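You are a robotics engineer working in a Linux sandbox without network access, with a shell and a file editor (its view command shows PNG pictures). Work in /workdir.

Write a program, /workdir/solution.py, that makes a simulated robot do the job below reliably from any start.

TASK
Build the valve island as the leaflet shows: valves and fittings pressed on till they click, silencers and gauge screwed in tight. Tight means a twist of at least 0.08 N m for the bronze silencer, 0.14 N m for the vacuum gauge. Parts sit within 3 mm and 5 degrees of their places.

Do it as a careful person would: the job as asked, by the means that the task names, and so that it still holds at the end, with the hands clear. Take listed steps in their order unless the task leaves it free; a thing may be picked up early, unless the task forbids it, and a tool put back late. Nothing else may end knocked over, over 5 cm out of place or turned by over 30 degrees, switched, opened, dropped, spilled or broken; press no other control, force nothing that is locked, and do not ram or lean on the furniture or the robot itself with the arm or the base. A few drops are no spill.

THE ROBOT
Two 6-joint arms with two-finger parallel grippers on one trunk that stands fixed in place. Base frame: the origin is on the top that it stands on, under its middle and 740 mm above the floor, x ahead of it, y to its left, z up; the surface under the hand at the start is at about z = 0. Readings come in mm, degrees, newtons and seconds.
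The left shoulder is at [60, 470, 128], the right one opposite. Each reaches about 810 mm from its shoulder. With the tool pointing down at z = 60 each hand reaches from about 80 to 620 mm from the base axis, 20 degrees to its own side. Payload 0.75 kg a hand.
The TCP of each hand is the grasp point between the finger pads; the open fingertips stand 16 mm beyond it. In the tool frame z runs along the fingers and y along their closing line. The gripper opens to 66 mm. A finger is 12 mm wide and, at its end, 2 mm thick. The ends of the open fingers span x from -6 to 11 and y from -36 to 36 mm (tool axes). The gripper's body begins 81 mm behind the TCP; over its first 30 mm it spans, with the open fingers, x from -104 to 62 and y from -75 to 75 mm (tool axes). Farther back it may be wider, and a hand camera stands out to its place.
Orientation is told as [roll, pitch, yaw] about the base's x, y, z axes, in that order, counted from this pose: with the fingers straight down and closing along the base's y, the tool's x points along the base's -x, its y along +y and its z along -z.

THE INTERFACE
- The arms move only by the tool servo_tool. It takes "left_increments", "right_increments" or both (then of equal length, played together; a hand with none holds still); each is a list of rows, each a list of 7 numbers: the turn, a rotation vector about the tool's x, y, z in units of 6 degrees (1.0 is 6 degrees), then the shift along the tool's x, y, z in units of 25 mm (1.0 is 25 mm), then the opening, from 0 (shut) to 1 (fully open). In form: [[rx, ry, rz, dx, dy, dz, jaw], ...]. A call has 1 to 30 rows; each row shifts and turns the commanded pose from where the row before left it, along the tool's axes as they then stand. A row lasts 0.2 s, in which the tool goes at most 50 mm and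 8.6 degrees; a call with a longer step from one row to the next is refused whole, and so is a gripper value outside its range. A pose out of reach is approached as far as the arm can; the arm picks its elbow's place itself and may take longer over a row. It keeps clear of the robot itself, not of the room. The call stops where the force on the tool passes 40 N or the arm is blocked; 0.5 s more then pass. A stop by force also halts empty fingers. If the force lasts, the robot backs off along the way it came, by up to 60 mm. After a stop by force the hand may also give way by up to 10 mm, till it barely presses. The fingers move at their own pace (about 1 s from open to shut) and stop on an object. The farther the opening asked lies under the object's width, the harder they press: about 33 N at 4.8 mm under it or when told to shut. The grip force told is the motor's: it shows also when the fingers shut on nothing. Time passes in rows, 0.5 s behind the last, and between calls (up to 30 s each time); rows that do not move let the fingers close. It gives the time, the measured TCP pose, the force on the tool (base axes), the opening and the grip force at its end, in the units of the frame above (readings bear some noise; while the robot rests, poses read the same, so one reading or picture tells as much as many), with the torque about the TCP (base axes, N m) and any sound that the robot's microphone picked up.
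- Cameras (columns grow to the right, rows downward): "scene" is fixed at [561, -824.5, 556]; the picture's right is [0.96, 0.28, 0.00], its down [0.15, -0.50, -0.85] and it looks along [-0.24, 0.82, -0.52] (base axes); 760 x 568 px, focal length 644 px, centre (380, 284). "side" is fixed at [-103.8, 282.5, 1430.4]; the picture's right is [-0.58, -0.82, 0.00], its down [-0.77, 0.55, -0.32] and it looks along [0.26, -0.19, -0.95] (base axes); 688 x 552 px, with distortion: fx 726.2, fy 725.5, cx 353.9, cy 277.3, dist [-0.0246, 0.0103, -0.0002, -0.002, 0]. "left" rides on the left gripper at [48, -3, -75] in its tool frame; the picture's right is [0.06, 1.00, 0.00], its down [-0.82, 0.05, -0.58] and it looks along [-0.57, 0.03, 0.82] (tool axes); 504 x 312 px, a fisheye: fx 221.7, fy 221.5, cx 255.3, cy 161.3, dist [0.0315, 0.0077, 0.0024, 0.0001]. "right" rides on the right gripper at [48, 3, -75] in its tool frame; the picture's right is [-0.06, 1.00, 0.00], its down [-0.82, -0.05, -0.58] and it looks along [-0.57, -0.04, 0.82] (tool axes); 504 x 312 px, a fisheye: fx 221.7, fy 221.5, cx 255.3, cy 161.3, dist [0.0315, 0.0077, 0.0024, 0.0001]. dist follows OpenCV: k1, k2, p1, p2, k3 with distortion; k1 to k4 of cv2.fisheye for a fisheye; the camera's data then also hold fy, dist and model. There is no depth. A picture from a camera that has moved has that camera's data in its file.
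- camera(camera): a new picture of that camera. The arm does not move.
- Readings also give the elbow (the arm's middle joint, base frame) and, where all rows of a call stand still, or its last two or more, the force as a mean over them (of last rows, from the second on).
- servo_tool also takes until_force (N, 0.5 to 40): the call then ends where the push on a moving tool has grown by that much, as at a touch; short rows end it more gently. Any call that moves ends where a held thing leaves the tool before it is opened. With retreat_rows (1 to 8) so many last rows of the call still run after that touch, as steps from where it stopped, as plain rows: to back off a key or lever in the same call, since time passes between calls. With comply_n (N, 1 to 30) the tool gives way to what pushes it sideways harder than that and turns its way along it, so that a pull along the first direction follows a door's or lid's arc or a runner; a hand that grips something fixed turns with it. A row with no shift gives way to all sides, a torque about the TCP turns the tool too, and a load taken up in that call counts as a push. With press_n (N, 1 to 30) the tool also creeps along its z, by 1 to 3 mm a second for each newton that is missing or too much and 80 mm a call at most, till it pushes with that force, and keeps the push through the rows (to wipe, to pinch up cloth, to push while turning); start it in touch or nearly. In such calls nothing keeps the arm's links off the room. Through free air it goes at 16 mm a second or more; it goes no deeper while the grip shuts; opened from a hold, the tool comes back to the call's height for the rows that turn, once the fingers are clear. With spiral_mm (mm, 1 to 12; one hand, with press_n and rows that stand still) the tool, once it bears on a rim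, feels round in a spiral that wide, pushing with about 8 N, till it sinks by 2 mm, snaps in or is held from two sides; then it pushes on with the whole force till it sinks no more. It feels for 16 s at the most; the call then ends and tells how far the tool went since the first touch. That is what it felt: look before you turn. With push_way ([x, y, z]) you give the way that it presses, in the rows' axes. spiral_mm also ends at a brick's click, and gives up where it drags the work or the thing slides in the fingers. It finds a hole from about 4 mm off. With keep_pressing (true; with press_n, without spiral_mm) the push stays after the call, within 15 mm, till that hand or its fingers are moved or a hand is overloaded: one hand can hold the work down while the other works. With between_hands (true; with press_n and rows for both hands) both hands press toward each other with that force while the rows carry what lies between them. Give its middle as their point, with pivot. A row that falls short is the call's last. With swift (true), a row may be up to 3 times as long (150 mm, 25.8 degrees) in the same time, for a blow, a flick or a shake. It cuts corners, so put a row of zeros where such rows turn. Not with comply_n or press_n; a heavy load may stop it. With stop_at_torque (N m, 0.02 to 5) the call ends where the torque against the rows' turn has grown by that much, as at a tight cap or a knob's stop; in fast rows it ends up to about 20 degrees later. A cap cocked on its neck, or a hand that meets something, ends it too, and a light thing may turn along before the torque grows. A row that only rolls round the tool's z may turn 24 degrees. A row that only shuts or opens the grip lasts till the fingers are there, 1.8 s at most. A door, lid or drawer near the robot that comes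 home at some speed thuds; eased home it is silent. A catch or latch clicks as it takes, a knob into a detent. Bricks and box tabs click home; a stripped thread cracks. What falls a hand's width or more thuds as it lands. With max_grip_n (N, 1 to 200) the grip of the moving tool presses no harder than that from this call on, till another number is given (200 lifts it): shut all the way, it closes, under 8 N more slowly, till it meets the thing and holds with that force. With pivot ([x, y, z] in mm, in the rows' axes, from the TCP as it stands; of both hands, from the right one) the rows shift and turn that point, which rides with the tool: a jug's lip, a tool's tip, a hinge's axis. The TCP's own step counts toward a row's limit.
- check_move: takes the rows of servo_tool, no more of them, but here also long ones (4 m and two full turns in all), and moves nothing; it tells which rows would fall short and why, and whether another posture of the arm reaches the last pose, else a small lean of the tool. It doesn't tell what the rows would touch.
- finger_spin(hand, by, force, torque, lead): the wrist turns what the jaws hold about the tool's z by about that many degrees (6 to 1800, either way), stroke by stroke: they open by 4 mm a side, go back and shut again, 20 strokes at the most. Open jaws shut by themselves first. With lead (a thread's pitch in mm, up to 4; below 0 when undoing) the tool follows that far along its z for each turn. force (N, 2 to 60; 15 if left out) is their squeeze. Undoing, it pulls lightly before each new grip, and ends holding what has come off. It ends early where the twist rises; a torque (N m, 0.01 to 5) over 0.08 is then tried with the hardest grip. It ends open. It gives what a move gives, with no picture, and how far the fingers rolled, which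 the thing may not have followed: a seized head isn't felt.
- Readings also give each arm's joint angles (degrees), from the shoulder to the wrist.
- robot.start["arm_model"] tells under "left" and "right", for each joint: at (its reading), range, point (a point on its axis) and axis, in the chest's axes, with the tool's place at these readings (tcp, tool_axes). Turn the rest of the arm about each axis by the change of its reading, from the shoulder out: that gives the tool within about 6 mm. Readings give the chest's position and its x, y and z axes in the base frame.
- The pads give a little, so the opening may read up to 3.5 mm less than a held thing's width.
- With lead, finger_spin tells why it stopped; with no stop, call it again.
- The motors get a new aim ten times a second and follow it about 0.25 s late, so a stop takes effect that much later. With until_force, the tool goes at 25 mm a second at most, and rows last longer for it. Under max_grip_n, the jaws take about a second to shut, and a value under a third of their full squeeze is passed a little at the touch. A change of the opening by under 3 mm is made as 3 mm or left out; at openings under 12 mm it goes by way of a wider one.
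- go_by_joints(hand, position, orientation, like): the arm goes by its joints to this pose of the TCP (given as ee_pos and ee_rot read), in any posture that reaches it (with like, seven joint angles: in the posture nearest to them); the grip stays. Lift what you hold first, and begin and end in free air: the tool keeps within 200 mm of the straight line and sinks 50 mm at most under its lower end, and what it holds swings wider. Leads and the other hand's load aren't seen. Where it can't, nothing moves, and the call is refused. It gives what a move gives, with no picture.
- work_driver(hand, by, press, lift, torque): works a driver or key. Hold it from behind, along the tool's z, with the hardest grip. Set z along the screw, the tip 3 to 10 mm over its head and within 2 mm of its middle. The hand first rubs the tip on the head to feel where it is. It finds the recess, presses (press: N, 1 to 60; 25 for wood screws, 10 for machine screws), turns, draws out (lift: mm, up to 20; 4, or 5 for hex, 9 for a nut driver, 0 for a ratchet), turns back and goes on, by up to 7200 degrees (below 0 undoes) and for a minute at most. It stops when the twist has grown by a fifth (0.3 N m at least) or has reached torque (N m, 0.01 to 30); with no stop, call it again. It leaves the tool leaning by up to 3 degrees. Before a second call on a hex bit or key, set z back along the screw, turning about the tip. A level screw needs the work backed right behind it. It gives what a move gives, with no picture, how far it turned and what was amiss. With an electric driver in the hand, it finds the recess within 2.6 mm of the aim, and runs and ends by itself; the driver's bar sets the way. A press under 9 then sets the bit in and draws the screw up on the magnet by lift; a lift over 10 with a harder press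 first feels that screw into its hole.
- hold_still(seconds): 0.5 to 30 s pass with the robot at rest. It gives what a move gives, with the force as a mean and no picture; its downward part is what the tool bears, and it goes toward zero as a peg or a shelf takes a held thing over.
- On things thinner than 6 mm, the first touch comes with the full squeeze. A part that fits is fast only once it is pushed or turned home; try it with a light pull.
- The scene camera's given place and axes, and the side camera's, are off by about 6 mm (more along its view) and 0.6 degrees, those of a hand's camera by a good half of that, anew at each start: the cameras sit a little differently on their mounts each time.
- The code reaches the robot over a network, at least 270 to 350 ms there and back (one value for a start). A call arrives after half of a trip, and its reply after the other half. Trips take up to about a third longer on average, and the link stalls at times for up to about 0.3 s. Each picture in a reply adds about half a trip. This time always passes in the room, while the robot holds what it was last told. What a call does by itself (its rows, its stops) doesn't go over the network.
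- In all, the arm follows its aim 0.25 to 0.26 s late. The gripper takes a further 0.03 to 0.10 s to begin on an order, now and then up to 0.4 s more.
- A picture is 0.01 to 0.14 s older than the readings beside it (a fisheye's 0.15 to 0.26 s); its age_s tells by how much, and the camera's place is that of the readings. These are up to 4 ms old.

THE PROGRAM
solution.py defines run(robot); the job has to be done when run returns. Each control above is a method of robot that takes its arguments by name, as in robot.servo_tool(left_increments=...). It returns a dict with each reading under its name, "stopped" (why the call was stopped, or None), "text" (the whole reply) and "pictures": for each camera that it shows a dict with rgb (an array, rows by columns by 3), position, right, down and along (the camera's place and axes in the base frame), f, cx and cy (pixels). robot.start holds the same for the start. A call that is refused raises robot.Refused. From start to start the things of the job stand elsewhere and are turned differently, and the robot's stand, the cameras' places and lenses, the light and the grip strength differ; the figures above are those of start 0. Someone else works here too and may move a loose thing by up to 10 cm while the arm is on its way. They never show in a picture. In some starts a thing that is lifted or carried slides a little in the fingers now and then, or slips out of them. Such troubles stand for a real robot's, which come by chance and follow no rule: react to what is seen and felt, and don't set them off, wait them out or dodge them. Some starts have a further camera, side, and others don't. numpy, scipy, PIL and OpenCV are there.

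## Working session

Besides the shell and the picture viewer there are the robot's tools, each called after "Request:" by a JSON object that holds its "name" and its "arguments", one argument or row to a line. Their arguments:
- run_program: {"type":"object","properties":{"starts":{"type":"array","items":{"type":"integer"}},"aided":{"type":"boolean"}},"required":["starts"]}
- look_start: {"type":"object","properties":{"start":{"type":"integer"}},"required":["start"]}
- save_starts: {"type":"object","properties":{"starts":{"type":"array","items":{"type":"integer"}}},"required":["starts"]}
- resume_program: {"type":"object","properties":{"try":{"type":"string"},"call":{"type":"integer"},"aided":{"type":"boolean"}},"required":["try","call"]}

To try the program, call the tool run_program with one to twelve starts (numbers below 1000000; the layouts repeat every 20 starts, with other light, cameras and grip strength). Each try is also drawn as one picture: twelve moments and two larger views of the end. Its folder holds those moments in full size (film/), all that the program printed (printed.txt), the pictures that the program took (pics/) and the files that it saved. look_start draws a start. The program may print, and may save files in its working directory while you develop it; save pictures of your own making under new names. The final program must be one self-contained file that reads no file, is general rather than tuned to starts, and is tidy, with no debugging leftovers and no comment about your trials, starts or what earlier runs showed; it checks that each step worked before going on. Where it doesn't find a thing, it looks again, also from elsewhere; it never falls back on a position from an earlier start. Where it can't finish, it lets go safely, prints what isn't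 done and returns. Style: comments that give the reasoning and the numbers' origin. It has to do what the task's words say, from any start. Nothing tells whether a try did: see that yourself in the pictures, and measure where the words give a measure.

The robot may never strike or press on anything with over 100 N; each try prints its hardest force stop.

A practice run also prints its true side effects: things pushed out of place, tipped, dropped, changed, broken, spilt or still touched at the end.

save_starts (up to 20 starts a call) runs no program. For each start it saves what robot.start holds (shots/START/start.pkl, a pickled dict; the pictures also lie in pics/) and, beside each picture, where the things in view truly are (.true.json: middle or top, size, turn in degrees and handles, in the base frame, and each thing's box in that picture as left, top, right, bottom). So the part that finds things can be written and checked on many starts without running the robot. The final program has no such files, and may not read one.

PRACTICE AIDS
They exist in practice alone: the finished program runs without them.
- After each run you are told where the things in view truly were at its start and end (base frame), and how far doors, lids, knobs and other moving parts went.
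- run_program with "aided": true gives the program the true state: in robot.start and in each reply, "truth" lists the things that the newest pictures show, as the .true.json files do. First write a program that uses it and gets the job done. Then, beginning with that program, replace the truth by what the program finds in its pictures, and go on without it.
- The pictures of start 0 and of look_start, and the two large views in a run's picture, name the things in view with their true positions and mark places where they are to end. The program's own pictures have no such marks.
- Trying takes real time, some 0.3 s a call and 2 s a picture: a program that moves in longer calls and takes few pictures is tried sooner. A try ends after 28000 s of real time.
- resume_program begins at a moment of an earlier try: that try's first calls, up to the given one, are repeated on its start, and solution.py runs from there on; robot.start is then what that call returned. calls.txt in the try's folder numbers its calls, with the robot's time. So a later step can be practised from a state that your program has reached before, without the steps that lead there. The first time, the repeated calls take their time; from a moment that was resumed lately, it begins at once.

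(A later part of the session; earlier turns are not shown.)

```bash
        for on_block in (False, True):
            self.spot_parts(views, cells[distance(cells, centre) < radius + 40], on_block)

    def follow_block(self, views):
        """Finds the block again, in case it has been moved; what is on it has gone along."""
        def fit(pose, spans):
            return sweep(best_views(views, BLOCK, pose), BLOCK, pose, spans, (8, 8, 1, 0.3, 0.3, 3), riders)[:2]

        seated = [part for part in self.parts if part.seat is not None]
        riders = [(part.kind.shape, part.pose) for part in seated]
        pose, share = fit(self.block, (5, 5, 2))
        if share < 0.45:
            riders = []
            pose, share = max((pose, share), fit(self.block, (110, 110, 30)), key=lambda found: found[1])
        print("    follow block", round(share, 2), to_vector(inverse(self.block) @ pose))  #DBG
        if share > 0.35 and distance(apply(pose, BLOCK.points), apply(self.block, BLOCK.points)).max() > 2.5:
            for part in seated:
                part.pose = level(pose) @ inverse(self.block) @ part.pose
            self.block = level(pose)
E
cat > src/j_job.py <<'E'


# ---------------------------------------------------------------- handling the parts

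class Hands(Lookout):
    """Takes parts up and puts them down. move is the move whose part is in a hand, if any."""

    def __init__(self, robot):
        super().__init__(robot)
        self.move = None

    def spots(self, part):
        """Free places on the bench: one that both arms reach well."""
        return self.room(without=part).free_spots([(240, 0)])

    def holds(self, move):
        """Whether the fingers stand at the part's width. Their pads give by up to 3.5 mm."""
        return -4.5 < move.arm.gap - move.width < 2.5

    def look_in_hand(self, move):
        """Measures how the part sits in the hand. It can slide and swivel there, but hardly move across the fingers."""
        if not self.holds(move):
            raise Trouble("a %s has slipped out of the fingers" % move.part.kind.name)
        view, about = move.arm.look(), inverse(move.held) @ shift(*FINGERTIP)
        pose, merit = track(move.part.kind, view.tool @ move.held, [view], (1.5, 0.4, 1.5, 1.5, 5, 1.5), about)
        print("    in hand", round(merit, 2), to_vector(inverse(view.tool @ move.held @ about) @ pose @ about), move.arm.gap)  #DBG
        if merit < 0.35:
            raise Trouble("a %s is not made out in the hand" % move.part.kind.name)
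        move.held = inverse(view.tool) @ pose
        return view

    def withdraw(self, arm, load=None, room=None):
        """Takes a hand straight up till it is free."""
        tool = arm.tool
        arm.glide(raised(tool, hover_height(room or self.room(), tool, arm.gap, load)[0], way_out(tool)), rest=1)

    def pick(self, move):
        part, arm, kind, room = move.part, move.arm, move.part.kind, self.room()
        tool = part.pose @ inverse(move.held)
        way = way_out(tool)
        self.take_turn(arm, room)
        room.travel(arm, arm.joints_for(raised(tool, hover_height(room, tool, move.gap)[0] + 5, way)), move.gap)

        # Someone may have moved the part meanwhile.
        view, about, blockers = arm.look(), shift(*kind.middle), self.blockers(part.middle, part)
        pose, merit = refine(kind, part.pose, [view], (1, 1, 1, 2, 2, 2), about, blockers)
        print("    hover", round(merit, 2), round(kind.apart(pose, part.pose), 1))  #DBG
        if merit < 0.4 or kind.apart(pose, part.pose) > 4:
            raise Trouble("a %s is not where it was" % kind.name)
        part.pose = fit_edges(part.views + 2 * [view], kind.shape, pose, (1, 1, 1, 2, 2, 2), (3, 2), about, blockers)[0]
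        tool, part.views = part.pose @ inverse(move.held), []

        arm.failures.append(tool)       # till the part is seen in the hand
        arm.funnel(raised(tool, max(4, -room.spare(tool, move.gap, (6, 1, 6, 3))[0]), way), -way)
        arm.nudge(apply(tool, FINGERTIP) - apply(arm.tool, FINGERTIP) + 0.3 * way)
        short = (apply(arm.tool, FINGERTIP) - apply(tool, FINGERTIP)) @ way
        print("    down", apply(arm.tool, FINGERTIP) - apply(tool, FINGERTIP), arm.force)  #DBG
        if short > 4:
            raise Trouble("the fingers met something beside a %s" % kind.name)
        if short > 1:
            arm.nudge(-way * short)
        arm.set_gap(0, rows=3, max_grip_n=kind.squeeze)
        print("    shut", arm.gap, move.width, apply(arm.tool, FINGERTIP) - apply(tool, FINGERTIP))  #DBG
        if not self.holds(move):
            arm.set_gap(max(move.gap, arm.gap + 4), rows=2)
            raise Trouble("the fingers missed a %s" % kind.name)
        self.move = move
        self.withdraw(arm, move.load, self.room(without=part))
        self.look_in_hand(move)
        arm.failures.pop()

    def carry(self, move, least):
        """Carries the held part to hover at least so high over its goal, and looks at it there."""
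        room, tool = self.room(without=move.part), move.goal @ inverse(move.held)
        height = hover_height(room, tool, move.width, move.load, least)[0]
        room.travel(move.arm, move.arm.joints_for(raised(tool, height)), load=move.load)
        return self.look_in_hand(move)

    def let_go(self, move):
        move.part.pose = move.arm.tool @ move.held
        move.arm.set_gap(move.gap, rows=2)
        self.move = None
        self.withdraw(move.arm)

    def set_down(self, move, goals=()):
        """Lays the held part on the bench: at one of the goals, or else in any way that the grip allows."""
        arm, part, room = move.arm, move.part, self.room(without=move.part)
        move.to_seat, spots = False, self.spots(part)
        if not (len(goals) and move.aim(goals, room)) and not move.aim(resting_poses(part.kind, spots), room):
            move.goal = shift(*spots[0] - apply(arm.tool, FINGERTIP) + [0, 0, 20]) @ arm.tool @ move.held
        self.carry(move, 20)
        tool = aligned(part.kind, arm.tool, move.held, move.goal)
        tool = raised(tool, max(-apply(tool, move.load)[:, 2].min(), 1.5 - apply(tool, np.vstack(both_fingers(FINGER[0], move.gap)))[:, 2].min()))
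        arm.glide(raised(tool, 7))
        arm.nudge(raised(tool, -0.5)[:3, 3] - arm.tool[:3, 3], rest=1)
        print("    set", apply(arm.tool, move.load)[:, 2].min(), arm.force)  #DBG
        self.let_go(move)

    def insert(self, move):
        """Leads the held part onto its pegs or into its port.

        If it stays on the rim, it is lifted and measured again; later tries feel round the measured place.
        """
        arm, kind = move.arm, move.part.kind
        seat, entry = inverse(self.block) @ move.goal, kind.travel + 1.5
        for offset in [np.eye(4)] * 2 + [rot_z(angle) @ shift(1.5) @ rot_z(-angle) for angle in (0, 180, 60, 240, 120, 300)]:
            view = self.carry(move, kind.travel + 18)
            goal = self.local_block([view], move.goal[:3, 3], [(kind.shape, view.tool @ move.held)]) @ seat @ offset
            tool = aligned(kind, arm.tool, move.held, goal)
            if not self.room(without=move.part).clear(raised(tool, kind.drop), move.width, Room.GRADES[0])[0]:
                raise Trouble("a %s has turned too far in the fingers" % kind.name)
            tip = apply(move.held, [0, 0, -kind.travel * kind.is_round])        # the part's end that goes first
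            for _ in range(3):
                if np.linalg.norm(arm.funnel(raised(tool, entry), -UP, tip)[:2]) < 0.7:
                    break
            # A part that meets the rim stays there while the soft arm's command goes on, which makes about 10 N.
            stop = kind.drop or kind.travel - 7
            for _ in range(2):
                height = apply(inverse(goal), (arm.tool @ move.held)[:3, 3])[2]
                if height > stop + 1:
                    arm.nudge(-UP * min(height - stop, 7))
                print("    insert", apply(inverse(goal), (arm.tool @ move.held)[:3, 3]), arm.force, arm.heard)  #DBG
            if apply(inverse(goal), (arm.tool @ move.held)[:3, 3])[2] < kind.travel - 2.5:
                return goal
            arm.relax()
            arm.glide(raised(arm.tool, 18))
        raise Trouble("a %s does not go in" % kind.name)


def aligned(kind, tool, held, goal):
    """The tool pose nearest to tool that brings a part, held at this pose in the tool's frame, to goal."""
    if kind.is_round:
        pose = tool @ held
        turn = Rotation.align_vectors([goal[:3, 2]], [pose[:3, 2]])[0].as_matrix()
        goal = make_pose(turn @ pose[:3, :3], goal[:3, 3])
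    return goal @ inverse(held)
E
cat > src/k_main.py <<'E'


# ---------------------------------------------------------------- the job

class Job(Hands):
    def build(self):
        self.survey()
        self.note_state()  #DBG
        self.assemble()

    def assemble(self):
        """Fills the seats in the leaflet's order. Each round does the next thing that the seat's state calls for."""
        for kind in KINDS:
            for number in range(len(kind.seats)):
                troubles = 0
                while not self.is_done(kind, number):
                    try:
                        part = self.on_seat(kind, number)
                        if part is None:
                            self.bring(kind, number)
                        elif not part.fast:
                            self.screw(part) if kind.twist else self.press_from_above(part)
                        else:
                            self.check(part)
                    except Trouble as trouble:
                        print("Trouble: %s." % trouble)
                        troubles += 1
                        if troubles > 10:
                            raise
                        self.recover()
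                    self.note_state()  #DBG

    def on_seat(self, kind, number):
        return next((part for part in self.parts if part.kind is kind and part.seat == number), None)

    def is_done(self, kind, number):
        part = self.on_seat(kind, number)
        return part is not None and part.fast and part.checked

    def choose(self, kind, number):
        """The next move toward filling a seat, with the part that is easiest to bring there."""
        def plan(part):
            return plan_move(self.arms, part, self.block @ kind.seats[number], self.room(without=part), self.spots(part))

        if any(map(self.missing, KINDS[:KINDS.index(kind) + 1])):
            self.review(self.block[:3, 3], 1000)
        loose = [part for part in self.parts if part.kind is kind and part.seat is None]
        moves = {part: plan(part) for part in loose}
        while moves:
            part = min(loose, key=lambda part: moves[part].cost if moves[part] else 1000 + len(part.views))
            if part.views:
                break
            self.focus = part.middle
            self.examine(part)
            moves[part] = plan(part)
            if moves[part]:
                break
        if not moves or not moves[part]:
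            raise Trouble("no %s can be gripped" % kind.name)
        return moves[part]

    def bring(self, kind, number):
        """Makes one move: a part goes to the seat, or to a place on the bench from where it can be gripped better."""
        move = self.choose(kind, number)
        part, arm = move.part, move.arm
        a, b = part.pose @ inverse(move.held), move.goal @ inverse(move.held)  #DBG
        print("MOVE", kind.name, number, arm.side, "seat" if move.to_seat else "bench", "cost %.1f" % move.cost, move.width, move.gap, "leans", np.degrees(np.arccos(np.clip([-a[2, 2], -b[2, 2]], -1, 1))).round(), "t", arm.reply["clock"])  #DBG
        self.focus = part.middle
        self.pick(move)
        self.focus = move.goal[:3, 3]
        if not move.to_seat or not move.aim([self.block @ kind.seats[number]], self.room(without=part)):
            self.set_down(move, [] if move.to_seat else [move.goal])
            return
        goal = self.insert(move)
        arm.heard.clear()
        if kind is SEALS:
            part.fast = True
        elif not kind.twist:
            # The part slides in the fingers at about 28 N; it clicks at about 20.
            part.fast = self.push(arm, 27)
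        arm.relax()
        self.let_go(move)
        part.seat, part.checked = number, False
        part.pose = self.block @ kind.seats[number] @ shift(z=0 if part.fast else 3)

    def push(self, arm, most):
        """Pushes straight down, by 3 N more each time, till there is a click or the push is most newtons."""
        for force in range(3, most + 1, 3):
            if "snap" in arm.heard or not arm.nudge(0 * UP, 3, rest=1):
                break
        print("    push", force, arm.force, arm.heard)  #DBG
        return "snap" in arm.heard

    def inspect(self, part):
        """Measures a part on the block, and returns its pose in its seat's frame."""
        self.focus = part.middle
        views = self.look_at(part.middle, 2)
        seat = self.local_block(views, part.middle) @ part.kind.seats[part.seat]
        part.pose = seat @ inverse(self.block @ part.kind.seats[part.seat]) @ part.pose
        pose, merit = self.measure(part, views)
        print("    inspect", part.kind.name, round(merit, 2), to_vector(inverse(seat) @ pose))  #DBG
        if merit < 0.45:
            self.parts.remove(part)
            raise Trouble("a %s is not on its seat" % part.kind.name)
        part.pose = pose
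        return inverse(seat) @ pose

    def check(self, part):
        self.inspect(part)
        part.checked = True

    def press_from_above(self, part):
        """Presses a part home with the shut fingertips."""
        kind, room = part.kind, self.room(without=part)
        self.inspect(part)
        tip = shift(*apply(part.pose, kind.crown))
        tools = tip @ AZIMUTHS @ FINGERS_DOWN @ shift(*-FINGERTIP)
        costs = np.array([rate(arm, tools, 0, room)[0] for arm in self.arms])
        if not np.isfinite(costs.min()):
            raise Trouble("a %s can't be reached from above" % kind.name)
        arm, tool = self.arms[costs.min(1).argmin()], tools[costs.min(0).argmin()]
        room = self.room()
        self.take_turn(arm, room)
        arm.set_gap(arm.gap, max_grip_n=200)
        room.travel(arm, arm.joints_for(raised(tool, hover_height(room, tool, 0)[0])), 0)
        arm.funnel(raised(tool, 3), -UP)
        arm.heard.clear()
        arm.nudge(-UP * 7)
        part.fast = self.push(arm, 36)
        arm.relax()
        self.withdraw(arm)
        if not part.fast:
            raise Trouble("a %s does not click" % kind.name)

    def screw(self, part):
        """Screws a part in, stroke by stroke, with the tool straight down on its axis."""
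        kind, room = part.kind, self.room(without=part)
        self.inspect(part)
        width, rolls = kind.widths[0], np.arange(-160, 161, 10)
        # The fingertips reach 12 mm below the part's top.
        place = shift(*(self.block @ kind.seats[part.seat])[:2, 3], apply(part.pose, kind.crown)[2] - 12)
        options = []
        for arm in self.arms:
            tool = place @ rot_z(heading(place[:3, 3] - shoulder_of(arm.side))) @ FINGERS_DOWN @ shift(z=-FINGERTIP[2])
            tools = np.array([tool @ rot_z(roll) for roll in rolls])
            free = room.allows(arm, arm.joints_for(tools)) & room.clear(tools, width + 8, Room.GRADES[2])
            options += [(rolls[last] - rolls[first], -distance(place[:3, 3], shoulder_of(arm.side)), arm, tools[first])
                        for first in range(len(rolls)) for last in range(first, len(rolls)) if free[first:last + 1].all()]
        span, _, arm, tool = max(options, key=lambda option: option[:2], default=[0] * 4)
        if span < 60:
            raise Trouble("there is no room to turn a %s" % kind.name)
        room = self.room()
        self.take_turn(arm, room)
        room.travel(arm, arm.joints_for(raised(tool, hover_height(room, tool, width + 8)[0] + 10)), width + 10)
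        axis = self.local_block([arm.look()], place[:3, 3]) @ kind.seats[part.seat]
        tool[:2, 3] = axis[:2, 3]
        arm.funnel(raised(tool, 15), -UP, np.zeros(3))
        arm.nudge(tool[:3, 3] - arm.tool[:3, 3])
        print("SCREW", kind.name, arm.side, span, arm.tool[:3, 3] - tool[:3, 3], "t", arm.reply["clock"])  #DBG
        for stroke in range(int(1080 / span) + 4):
            # A light grip is a clutch: it slips before the thread can come to harm.
            arm.set_gap(0, rows=3, max_grip_n=kind.clutch)
            if abs(arm.gap - width + 1) > 3.5:
                break
            gap = arm.gap  #DBG
            twist = arm.roll(span)
            print("    stroke", gap, arm.gap, twist, arm.tool[:3, 3] - tool[:3, 3], arm.force, arm.heard, end="")  #DBG
            arm.relax()
            arm.set_gap(width + 8)
            friction = -arm.roll(-span)
            print(" back", friction, arm.tool[:3, 3] - tool[:3, 3])  #DBG
            tool = raised(tool, -span / 360 * (twist - friction < 0.08))
            arm.nudge(0.7 * (tool[:3, 3] - arm.tool[:3, 3]))
            if twist - friction > 0.08 or (stroke + 1) * span > 1080:
                arm.set_gap(0, rows=3, max_grip_n=200)
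                rolled = 0
                while rolled < 30 and not part.fast:
                    step = 3 if rolled == 0 or twist - friction < 0.4 * kind.twist else 1
                    twist, rolled = arm.roll(step), rolled + step
                    print("      tighten", rolled, twist, arm.heard)  #DBG
                    part.fast = twist - friction > 2 * kind.twist
                arm.relax()
                arm.set_gap(width + 8)
                if part.fast:
                    break
                arm.roll(-rolled)
        arm.set_gap(width + 8)
        self.withdraw(arm)
        if not part.fast:
            raise Trouble("a %s does not get tight" % kind.name)

    def recover(self):
        """Gets the hands free and empty, and looks at the place where the trouble was."""
        move = self.move
        try:
            for arm in self.arms:
                arm.relax()
            if move and not self.holds(move):
                self.move, self.focus = None, apply(move.arm.tool, FINGERTIP)
                self.parts.remove(move.part)
            elif move:
                self.withdraw(move.arm, move.load, self.room(without=move.part))
                self.set_down(move)
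            self.review(self.focus, 150)
        except Trouble as trouble:
            print("Trouble: %s." % trouble)

    def finish(self):
        """Takes both hands clear, and prints what is not done."""
        for arm in self.arms:
            try:
                self.park(arm, self.room())
            except Trouble as trouble:
                print("Trouble: %s." % trouble)
        undone = ["%s %d" % (kind.name, number + 1) for kind in KINDS for number in range(len(kind.seats))
                  if not self.is_done(kind, number)]
        print("Not done: %s." % ", ".join(undone) if undone else "The valve island is built.")


def run(robot):
    job = Job(robot)
    try:
        job.build()
    except (Trouble, robot.Refused) as trouble:
        print("Giving up: %s." % trouble)
    job.finish()
E
python3 - <<'E'
p='src/a_head.py'; s=open(p).read()
s=s.replace("FINGERS_DOWN = rot_y(180) ","UP = np.array([0.0, 0.0, 1.0])\nFINGERS_DOWN = rot_y(180) ")
s=s.replace('''def between(a''','''def raised(poses, heights, way=(0, 0, 1)):
    poses = np.array(poses)
    poses[..., :3, 3] += np.asarray(heights, float)[..., None] * way
    return poses


def between(a''')
open(p,'w').write(s)
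p='src/b_arm.py'; s=open(p).read()
s=s.replace('''        self.offset = np.zeros(6)
        self.take''','''        self.offset = np.zeros(6)
        self.heard = set()                      # the sounds during its calls
        self.failures = []                      # tool poses at which a grip has failed
        self.take''')
s=s.replace('''        self.force = np.array(reply[self.side + "_contact_force"])
''','''        self.force = np.array(reply[self.side + "_contact_force"])  #DBG
        self.heard |= set(re.findall(r"\\w+", str(reply.get("heard") or "")))
''')
s=s.replace('''    def set_gap(self''','''    def relax(self):
        """Brings the command back to where the arm stands, so that it presses on nothing."""
        self.play([self.q - self.trail(self.q, np.zeros(6))])
        self.way = np.zeros(6)

    def roll(self, degrees):
        """Rolls the tool about its z, by up to 24 degrees a row. Returns the motor's twist at the end, in N m."""
        count = int(np.ceil(abs(degrees) / 23))
        reply = self.call("servo_tool", **{self.side + "_increments": [[0, 0, float(degrees) / count / 6, 0, 0, 0, self.jaw]] * count})
        self.command = self.command + [0, 0, 0, 0, 0, degrees * SIGN[self.side]]
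        if reply["stopped"] or "out of reach" in reply["text"]:
            self.lose_track()
            raise Trouble("the wrist was stopped")
        return float(-self.tool[:3, 2] @ reply[self.side + "_torque"])

    def set_gap(self''')
s=s.replace('''            if reply["stopped"] or "out of reach" in reply["text"]:
                self.lose_track()
                return False''','''            if reply["stopped"] or "out of reach" in reply["text"]:
                print("   STOP", [l for l in reply["text"].split("\\n") if not l.startswith(("left", "right", "chest"))])  #DBG
                self.lose_track()
                return False''')
s=s.replace('''            print("      funnel", apply(self.tool, point) - goal, end="")  #DBG\n''','')
s=s.replace('''print(" ->", apply''','''print("      funnel", apply''')
open(p,'w').write(s)
p='src/a_head.py'; s=open(p).read(); s=s.replace("import cv2\n","import re\n\nimport cv2\n"); open(p,'w').write(s)
p='src/e_room.py'; s=open(p).read()
s=s.replace("def route(self, arm, goal, load=None):","def route(self, arm, goal, gaps, load):")
s=s.replace('''            return (self.allows(arm, path[2:-2]).all()
                    and self.clear(np.array([forward(arm.side, q + arm.offset) for q in path]), arm.gap, margins, load).all())
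''','''            tools = np.array([forward(arm.side, q + arm.offset) for q in path])
            return self.allows(arm, path[2:-2]).all() and all(self.clear(tools, gap, margins, load).all() for gap in gaps)
''')
s=s.replace('''"""Joint angles to pass on the way to goal. The hand rises as far as is needed, at either end."""''','''"""The joint angles to pass on the way to goal: while rising as far as is needed, crossing, and coming down."""''')
s=s.replace("return [starts[first]] * (first > 0) + [ends[last]] * (last > 0) + [goal]","return [starts[first]] * (first > 0), [ends[last]], [goal] * (last > 0)")
s=s.replace("return [posture, goal]","return [], [posture, goal], []")
old=s[s.index("    def travel(self"):s.index("    def free_spots")]
new='''    def travel(self, arm, goal, gap=None, load=None):
        """Takes an arm to goal. The fingers go to a new opening on the way, while the hand is up."""
        if not np.isfinite(goal).all():
            raise Trouble("a place is out of reach")
        changing = gap is not None and abs(gap - arm.gap) > 3
        rise, cross, descend = self.route(arm, goal, [arm.gap] + [gap] * changing, load)
        if changing:
            done = not rise or arm.swing(rise)
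            arm.jaw = min(1.0, gap / FULL_GAP)
            done = done and arm.swing(cross, rest=2) and (not descend or arm.swing(descend, rest=1))
        else:
            done = arm.swing(rise + cross + descend, rest=1)
        if not done:
            raise Trouble("the arm was stopped on its way")

'''
s=s.replace(old,new)
s=s.replace("places = self.places()[np.s_[::5, ::5]].reshape(-1, 3)","places = self.places()[::5, ::5].reshape(-1, 3)")
open(p,'w').write(s)
p='src/f_find.py'; s=open(p).read()
old=s[s.index("def locate(kind"):]
new='''def refine(kind, pose, views, spread, about, blockers=(), prior=None):
    """A part's pose near a guess, by its edges, and that pose's merit. Above 0.7 it is sure, under 0.5 wrong.

    The merit is the share of edges found, with half of the colour match added.
    """
    pose, share, _ = max((fit_edges(views, kind.shape, pose @ rot_z(spin), spread, (5, 4, 3, 2, 1.5), rot_z(-spin) @ about, blockers)
                          for spin in kind.spins), key=lambda fit: fit[1])
    return pose, share + 0.5 * float(colour_match(kind, pose[None], views)[0])


def locate(kind, poses, views, spread, about, blockers=()):
    """As refine, from many guesses. The best climb to where the colours fit, and the edges decide among them."""
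    poses = poses[np.argsort(-colour_match(kind, poses, views))[:14]]
    for stage in range(8):
        tried = jostle(np.repeat(poses, 24, 0), np.minimum(spread, [3.5] * 3 + [17] * 3) * 0.75 ** stage, about)
        tried = tried.reshape(-1, 24, 4, 4)
        tried[:, 0] = poses
        scores = colour_match(kind, tried.reshape(-1, 4, 4), views).reshape(-1, 24)
        poses = tried[np.arange(len(poses)), scores.argmax(1)][np.argsort(-scores.max(1))[:13 - stage]]
    fits = []
    for pose in poses:
        if all(kind.apart(pose, other) > 3 for other, _ in fits):
            fits.append(refine(kind, pose, views, np.minimum(spread, [3] * 3 + [9] * 3), about, blockers))
    return max(fits, key=lambda fit: fit[1])


def search(kind, near, views, floor, blockers=()):
    """As locate, for a part that may be turned any way and whose heart is near a point, over a floor of some height."""
    spread = [3 + 0.25 * kind.blur] * 3 + [120] * 3
    poses = jostle(np.tile(shift(*near) @ inverse(kind.heart), (2400, 1, 1)), spread, kind.heart)
    # Half of the tries lie as the part would on a level floor.
    rests = np.array([shift(*near[:2], floor) @ rot_z(yaw) @ rest for rest in kind.lies for yaw in range(0, 360, 6)])
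    rests[:, :2, 3] -= (rests @ kind.heart)[:, :2, 3] - near[:2]
    poses[::2] = jostle(rests[np.arange(1200) % len(rests)], spread[:3] + [5, 5, 5], kind.heart)
    return locate(kind, poses, views, spread, kind.heart, blockers)


def track(kind, guess, views, spread, about):
    """As refine; if the part is not within spread of the guess any more, a wider search is made."""
    pose, merit = refine(kind, guess, views, spread, about)
    if merit < 0.65:
        wide = 3 * np.array(spread)
        other, other_merit = locate(kind, jostle(np.tile(guess, (1000, 1, 1)), wide, about), views, wide, about)
        print("      track wide", round(merit, 2), round(other_merit, 2), round(kind.apart(pose, other), 1))  #DBG
        if other_merit > merit + 0.12:
            return other, other_merit
    return pose, merit
'''
s=s.replace(old,new).replace(", blockers=(), prior=None):\n    \"\"\"A part's pose near",", blockers=()):\n    \"\"\"A part's pose near")
s=s.replace('''    total = 0
    for view in views:
        local = np.float32(inverse(view.camera) @ poses)''','''    total = np.zeros(len(poses))
    for view in views:
        local = np.float32(inverse(view.camera) @ poses)''').replace("return total / len(views) /","return total / max(len(views), 1) /")
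open(p,'w').write(s)
p='src/g_kind.py'; s=open(p).read()
s=s.replace("is_round=False, twins=(np.eye(4),), spins=(0,), perches=()):","is_round=False, twins=(np.eye(4),), spins=(0,), perches=(), squeeze=200, drop=0.0, crown=None, twist=0.0, clutch=0):")
s=s.replace("        self.lies = [*rests","        self.squeeze, self.drop, self.crown, self.twist, self.clutch = squeeze, drop, crown, twist, clutch\n        self.lies = [*rests")
s=s.replace('''[(x, 18, BLOCK_TOP) for x in STATIONS], 15, [np.eye(4)], ["seal"], 12, 2,''','''[(x, 18, BLOCK_TOP) for x in STATIONS[::-1]], 15, [np.eye(4)], ["seal"], 12, 2, squeeze=12, drop=3.0,''')
s=s.replace('''["white", "black"], 14, 21)''','''["white", "black"], 14, 21, crown=(0, 9, 53.5))''')
s=s.replace('''[(x, FITTING_ROW, BLOCK_TOP) for x in STATIONS], 10, [shift(z=8) @ rot_y(90)], ["blue"], 4, 19, True)''','''[(x, FITTING_ROW, BLOCK_TOP) for x in STATIONS[::-1]], 10, [shift(z=8) @ rot_y(90)], ["blue"], 4, 19, True,
                crown=(0, 0, 20.8))''')
s=s.replace("8, 18, True, spins=(0, 20, 40))","8, 18, True, spins=(0, 20, 40), crown=(0, 0, 37.2), twist=0.08, clutch=14)")
s=s.replace("perches=[shift(z=8), shift(z=34) @ rot_y(180)])","perches=[shift(z=8), shift(z=34) @ rot_y(180)], crown=(0, 0, 34), twist=0.14, clutch=10)")
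open(p,'w').write(s)
E
cat > dev/dbg.py <<'E'


# ---- development only
import pickle, time, base64, zlib
np.set_printoptions(suppress=True, linewidth=170, precision=2)
LOG = []; ARMS = []; CALLS = [0]; RESUME = None
def note(kind, **k): LOG.append(dict(kind=kind, call=CALLS[0], **k))
def save(): pickle.dump(LOG, open('log.pkl', 'wb'))
def where():
    import sys
    f = sys._getframe(2); names = []
    while f and len(names) < 4: names.append(f.f_code.co_name); f = f.f_back
    return names
def look(self):
    o = self.robot.camera(camera=self.side); pic = o['pictures'][self.side]; CALLS[0] += 1
    m = getattr(JOB[0], 'move', None) if JOB else None
    note('cam', h=self.side, pic={k: v for k, v in pic.items() if k != 'rgb'}, q=self.q.copy(), gap=self.gap, offset=self.offset.copy(), mount=self.mount.copy(), told=self.told_mount,
         truth=o.get('truth'), tag=where(), clock=self.reply['clock'], grey=getattr(self, 'grey', None), held=m and (m.part.kind.name, m.held.copy(), m.goal.copy()),
         parts=[(p.kind.name, p.pose.copy(), p.seat) for p in JOB[0].parts], block=JOB[0].block, furniture=dict(JOB[0].furniture))
    return View(pic, self)
Arm.look = look
_call = Arm.call
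def call(self, control, **arguments):
    r = _call(self, control, **arguments); CALLS[0] += 1
    if r.get('heard'): print('      heard', r['heard'], 'in', where()[1:4], r['clock'])
    note('call', h=self.side, control=control, args=arguments, reply={k: v for k, v in r.items() if k not in ('pictures', 'truth')}, command=self.command.copy(), q=self.q.copy(), offset=self.offset.copy(), tag=where())
    return r
Arm.call = call
ARM_KEYS = ('offset', 'mount', 'finger_mount', 'told_mount', 'grey', 'command', 'way', 'jaw', 'failures')
def note_state(self):
    import copy
    if self.move is None:
        note('state', state=copy.deepcopy(dict(job={k: getattr(self, k) for k in ('furniture', 'block', 'leaflet', 'walls', 'unseen')}, arms=[{k: getattr(a, k) for k in ARM_KEYS} for a in self.arms],
             parts=[(p.kind.name, p.pose, p.seat, p.fast, p.checked) for p in self.parts])))
        print('  [call %d pic %d]' % (CALLS[0], sum(e['kind'] == 'cam' for e in LOG)))
Job.note_state = note_state
def restore(job, state):
    job.__dict__.update(state['job']); K = {k.name: k for k in KINDS}
    for a, s in zip(job.arms, state['arms']): a.__dict__.update(s)
    for name, pose, seat, fast, checked in state['parts']:
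        p = Part(K[name], pose); p.seat, p.fast, p.checked = seat, fast, checked; job.parts.append(p)
JOB = []
_init = Job.__init__
def init(self, robot):
    JOB[:] = [self]
    pics = robot.start.setdefault('pictures', {})
    for h in ('left', 'right'):
        if h not in pics: pics[h] = robot.camera(camera=h)['pictures'][h]; note('skip'); CALLS[0] += 1
    _init(self, robot); ARMS[:] = self.arms
    note('start', start={k: v for k, v in robot.start.items() if k != 'pictures'}, pics={h: {k: v for k, v in p.items() if k != 'rgb'} for h, p in pics.items()})
Job.__init__ = init
_build = Job.build
def build(self):
    if RESUME is None: return _build(self)
    restore(self, pickle.loads(zlib.decompress(base64.b64decode(RESUME)))); self.focus = self.block[:3, 3]; self.assemble()
Job.build = build
run2 = run
def run(robot):
    try: run2(robot)
    except Exception:
        import traceback; print(traceback.format_exc())
    finally: save(); print('cpu', time.process_time(), 'clock', max(a.reply['clock'] for a in ARMS)); print(' ' * 3000)
E
cat > dev/mkresume.py <<'E'
# usage: mkresume.py RUN CALL -> dev/resume.py (state noted at that call)
import sys; sys.path.insert(0,'/workdir/dev')
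from off import *
import base64, zlib
L=load(sys.argv[1]); e=[e for e in L if e['kind']=='state' and e['call']==int(sys.argv[2])][-1]
open('/workdir/dev/resume.py','w').write('RESUME = %r\n'%base64.b64encode(zlib.compress(pickle.dumps(e['state']))).decode())
E
python3 - <<'E'
p='/workdir/src/k_main.py'; s=open(p).read()
s=s.replace('''class Job(Hands):
    def build(self):
        self.survey()
''','''class Job(Hands):
    def build(self):
        self.survey()
        self.focus = self.block[:3, 3]      # where the work is going on
''')
open(p,'w').write(s)
E
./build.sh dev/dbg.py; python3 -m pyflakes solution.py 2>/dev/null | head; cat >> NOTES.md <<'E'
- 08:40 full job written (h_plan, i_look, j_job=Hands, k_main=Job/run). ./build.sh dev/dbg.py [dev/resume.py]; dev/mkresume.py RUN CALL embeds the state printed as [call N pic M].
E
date
```

```text
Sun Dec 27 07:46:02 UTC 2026
```

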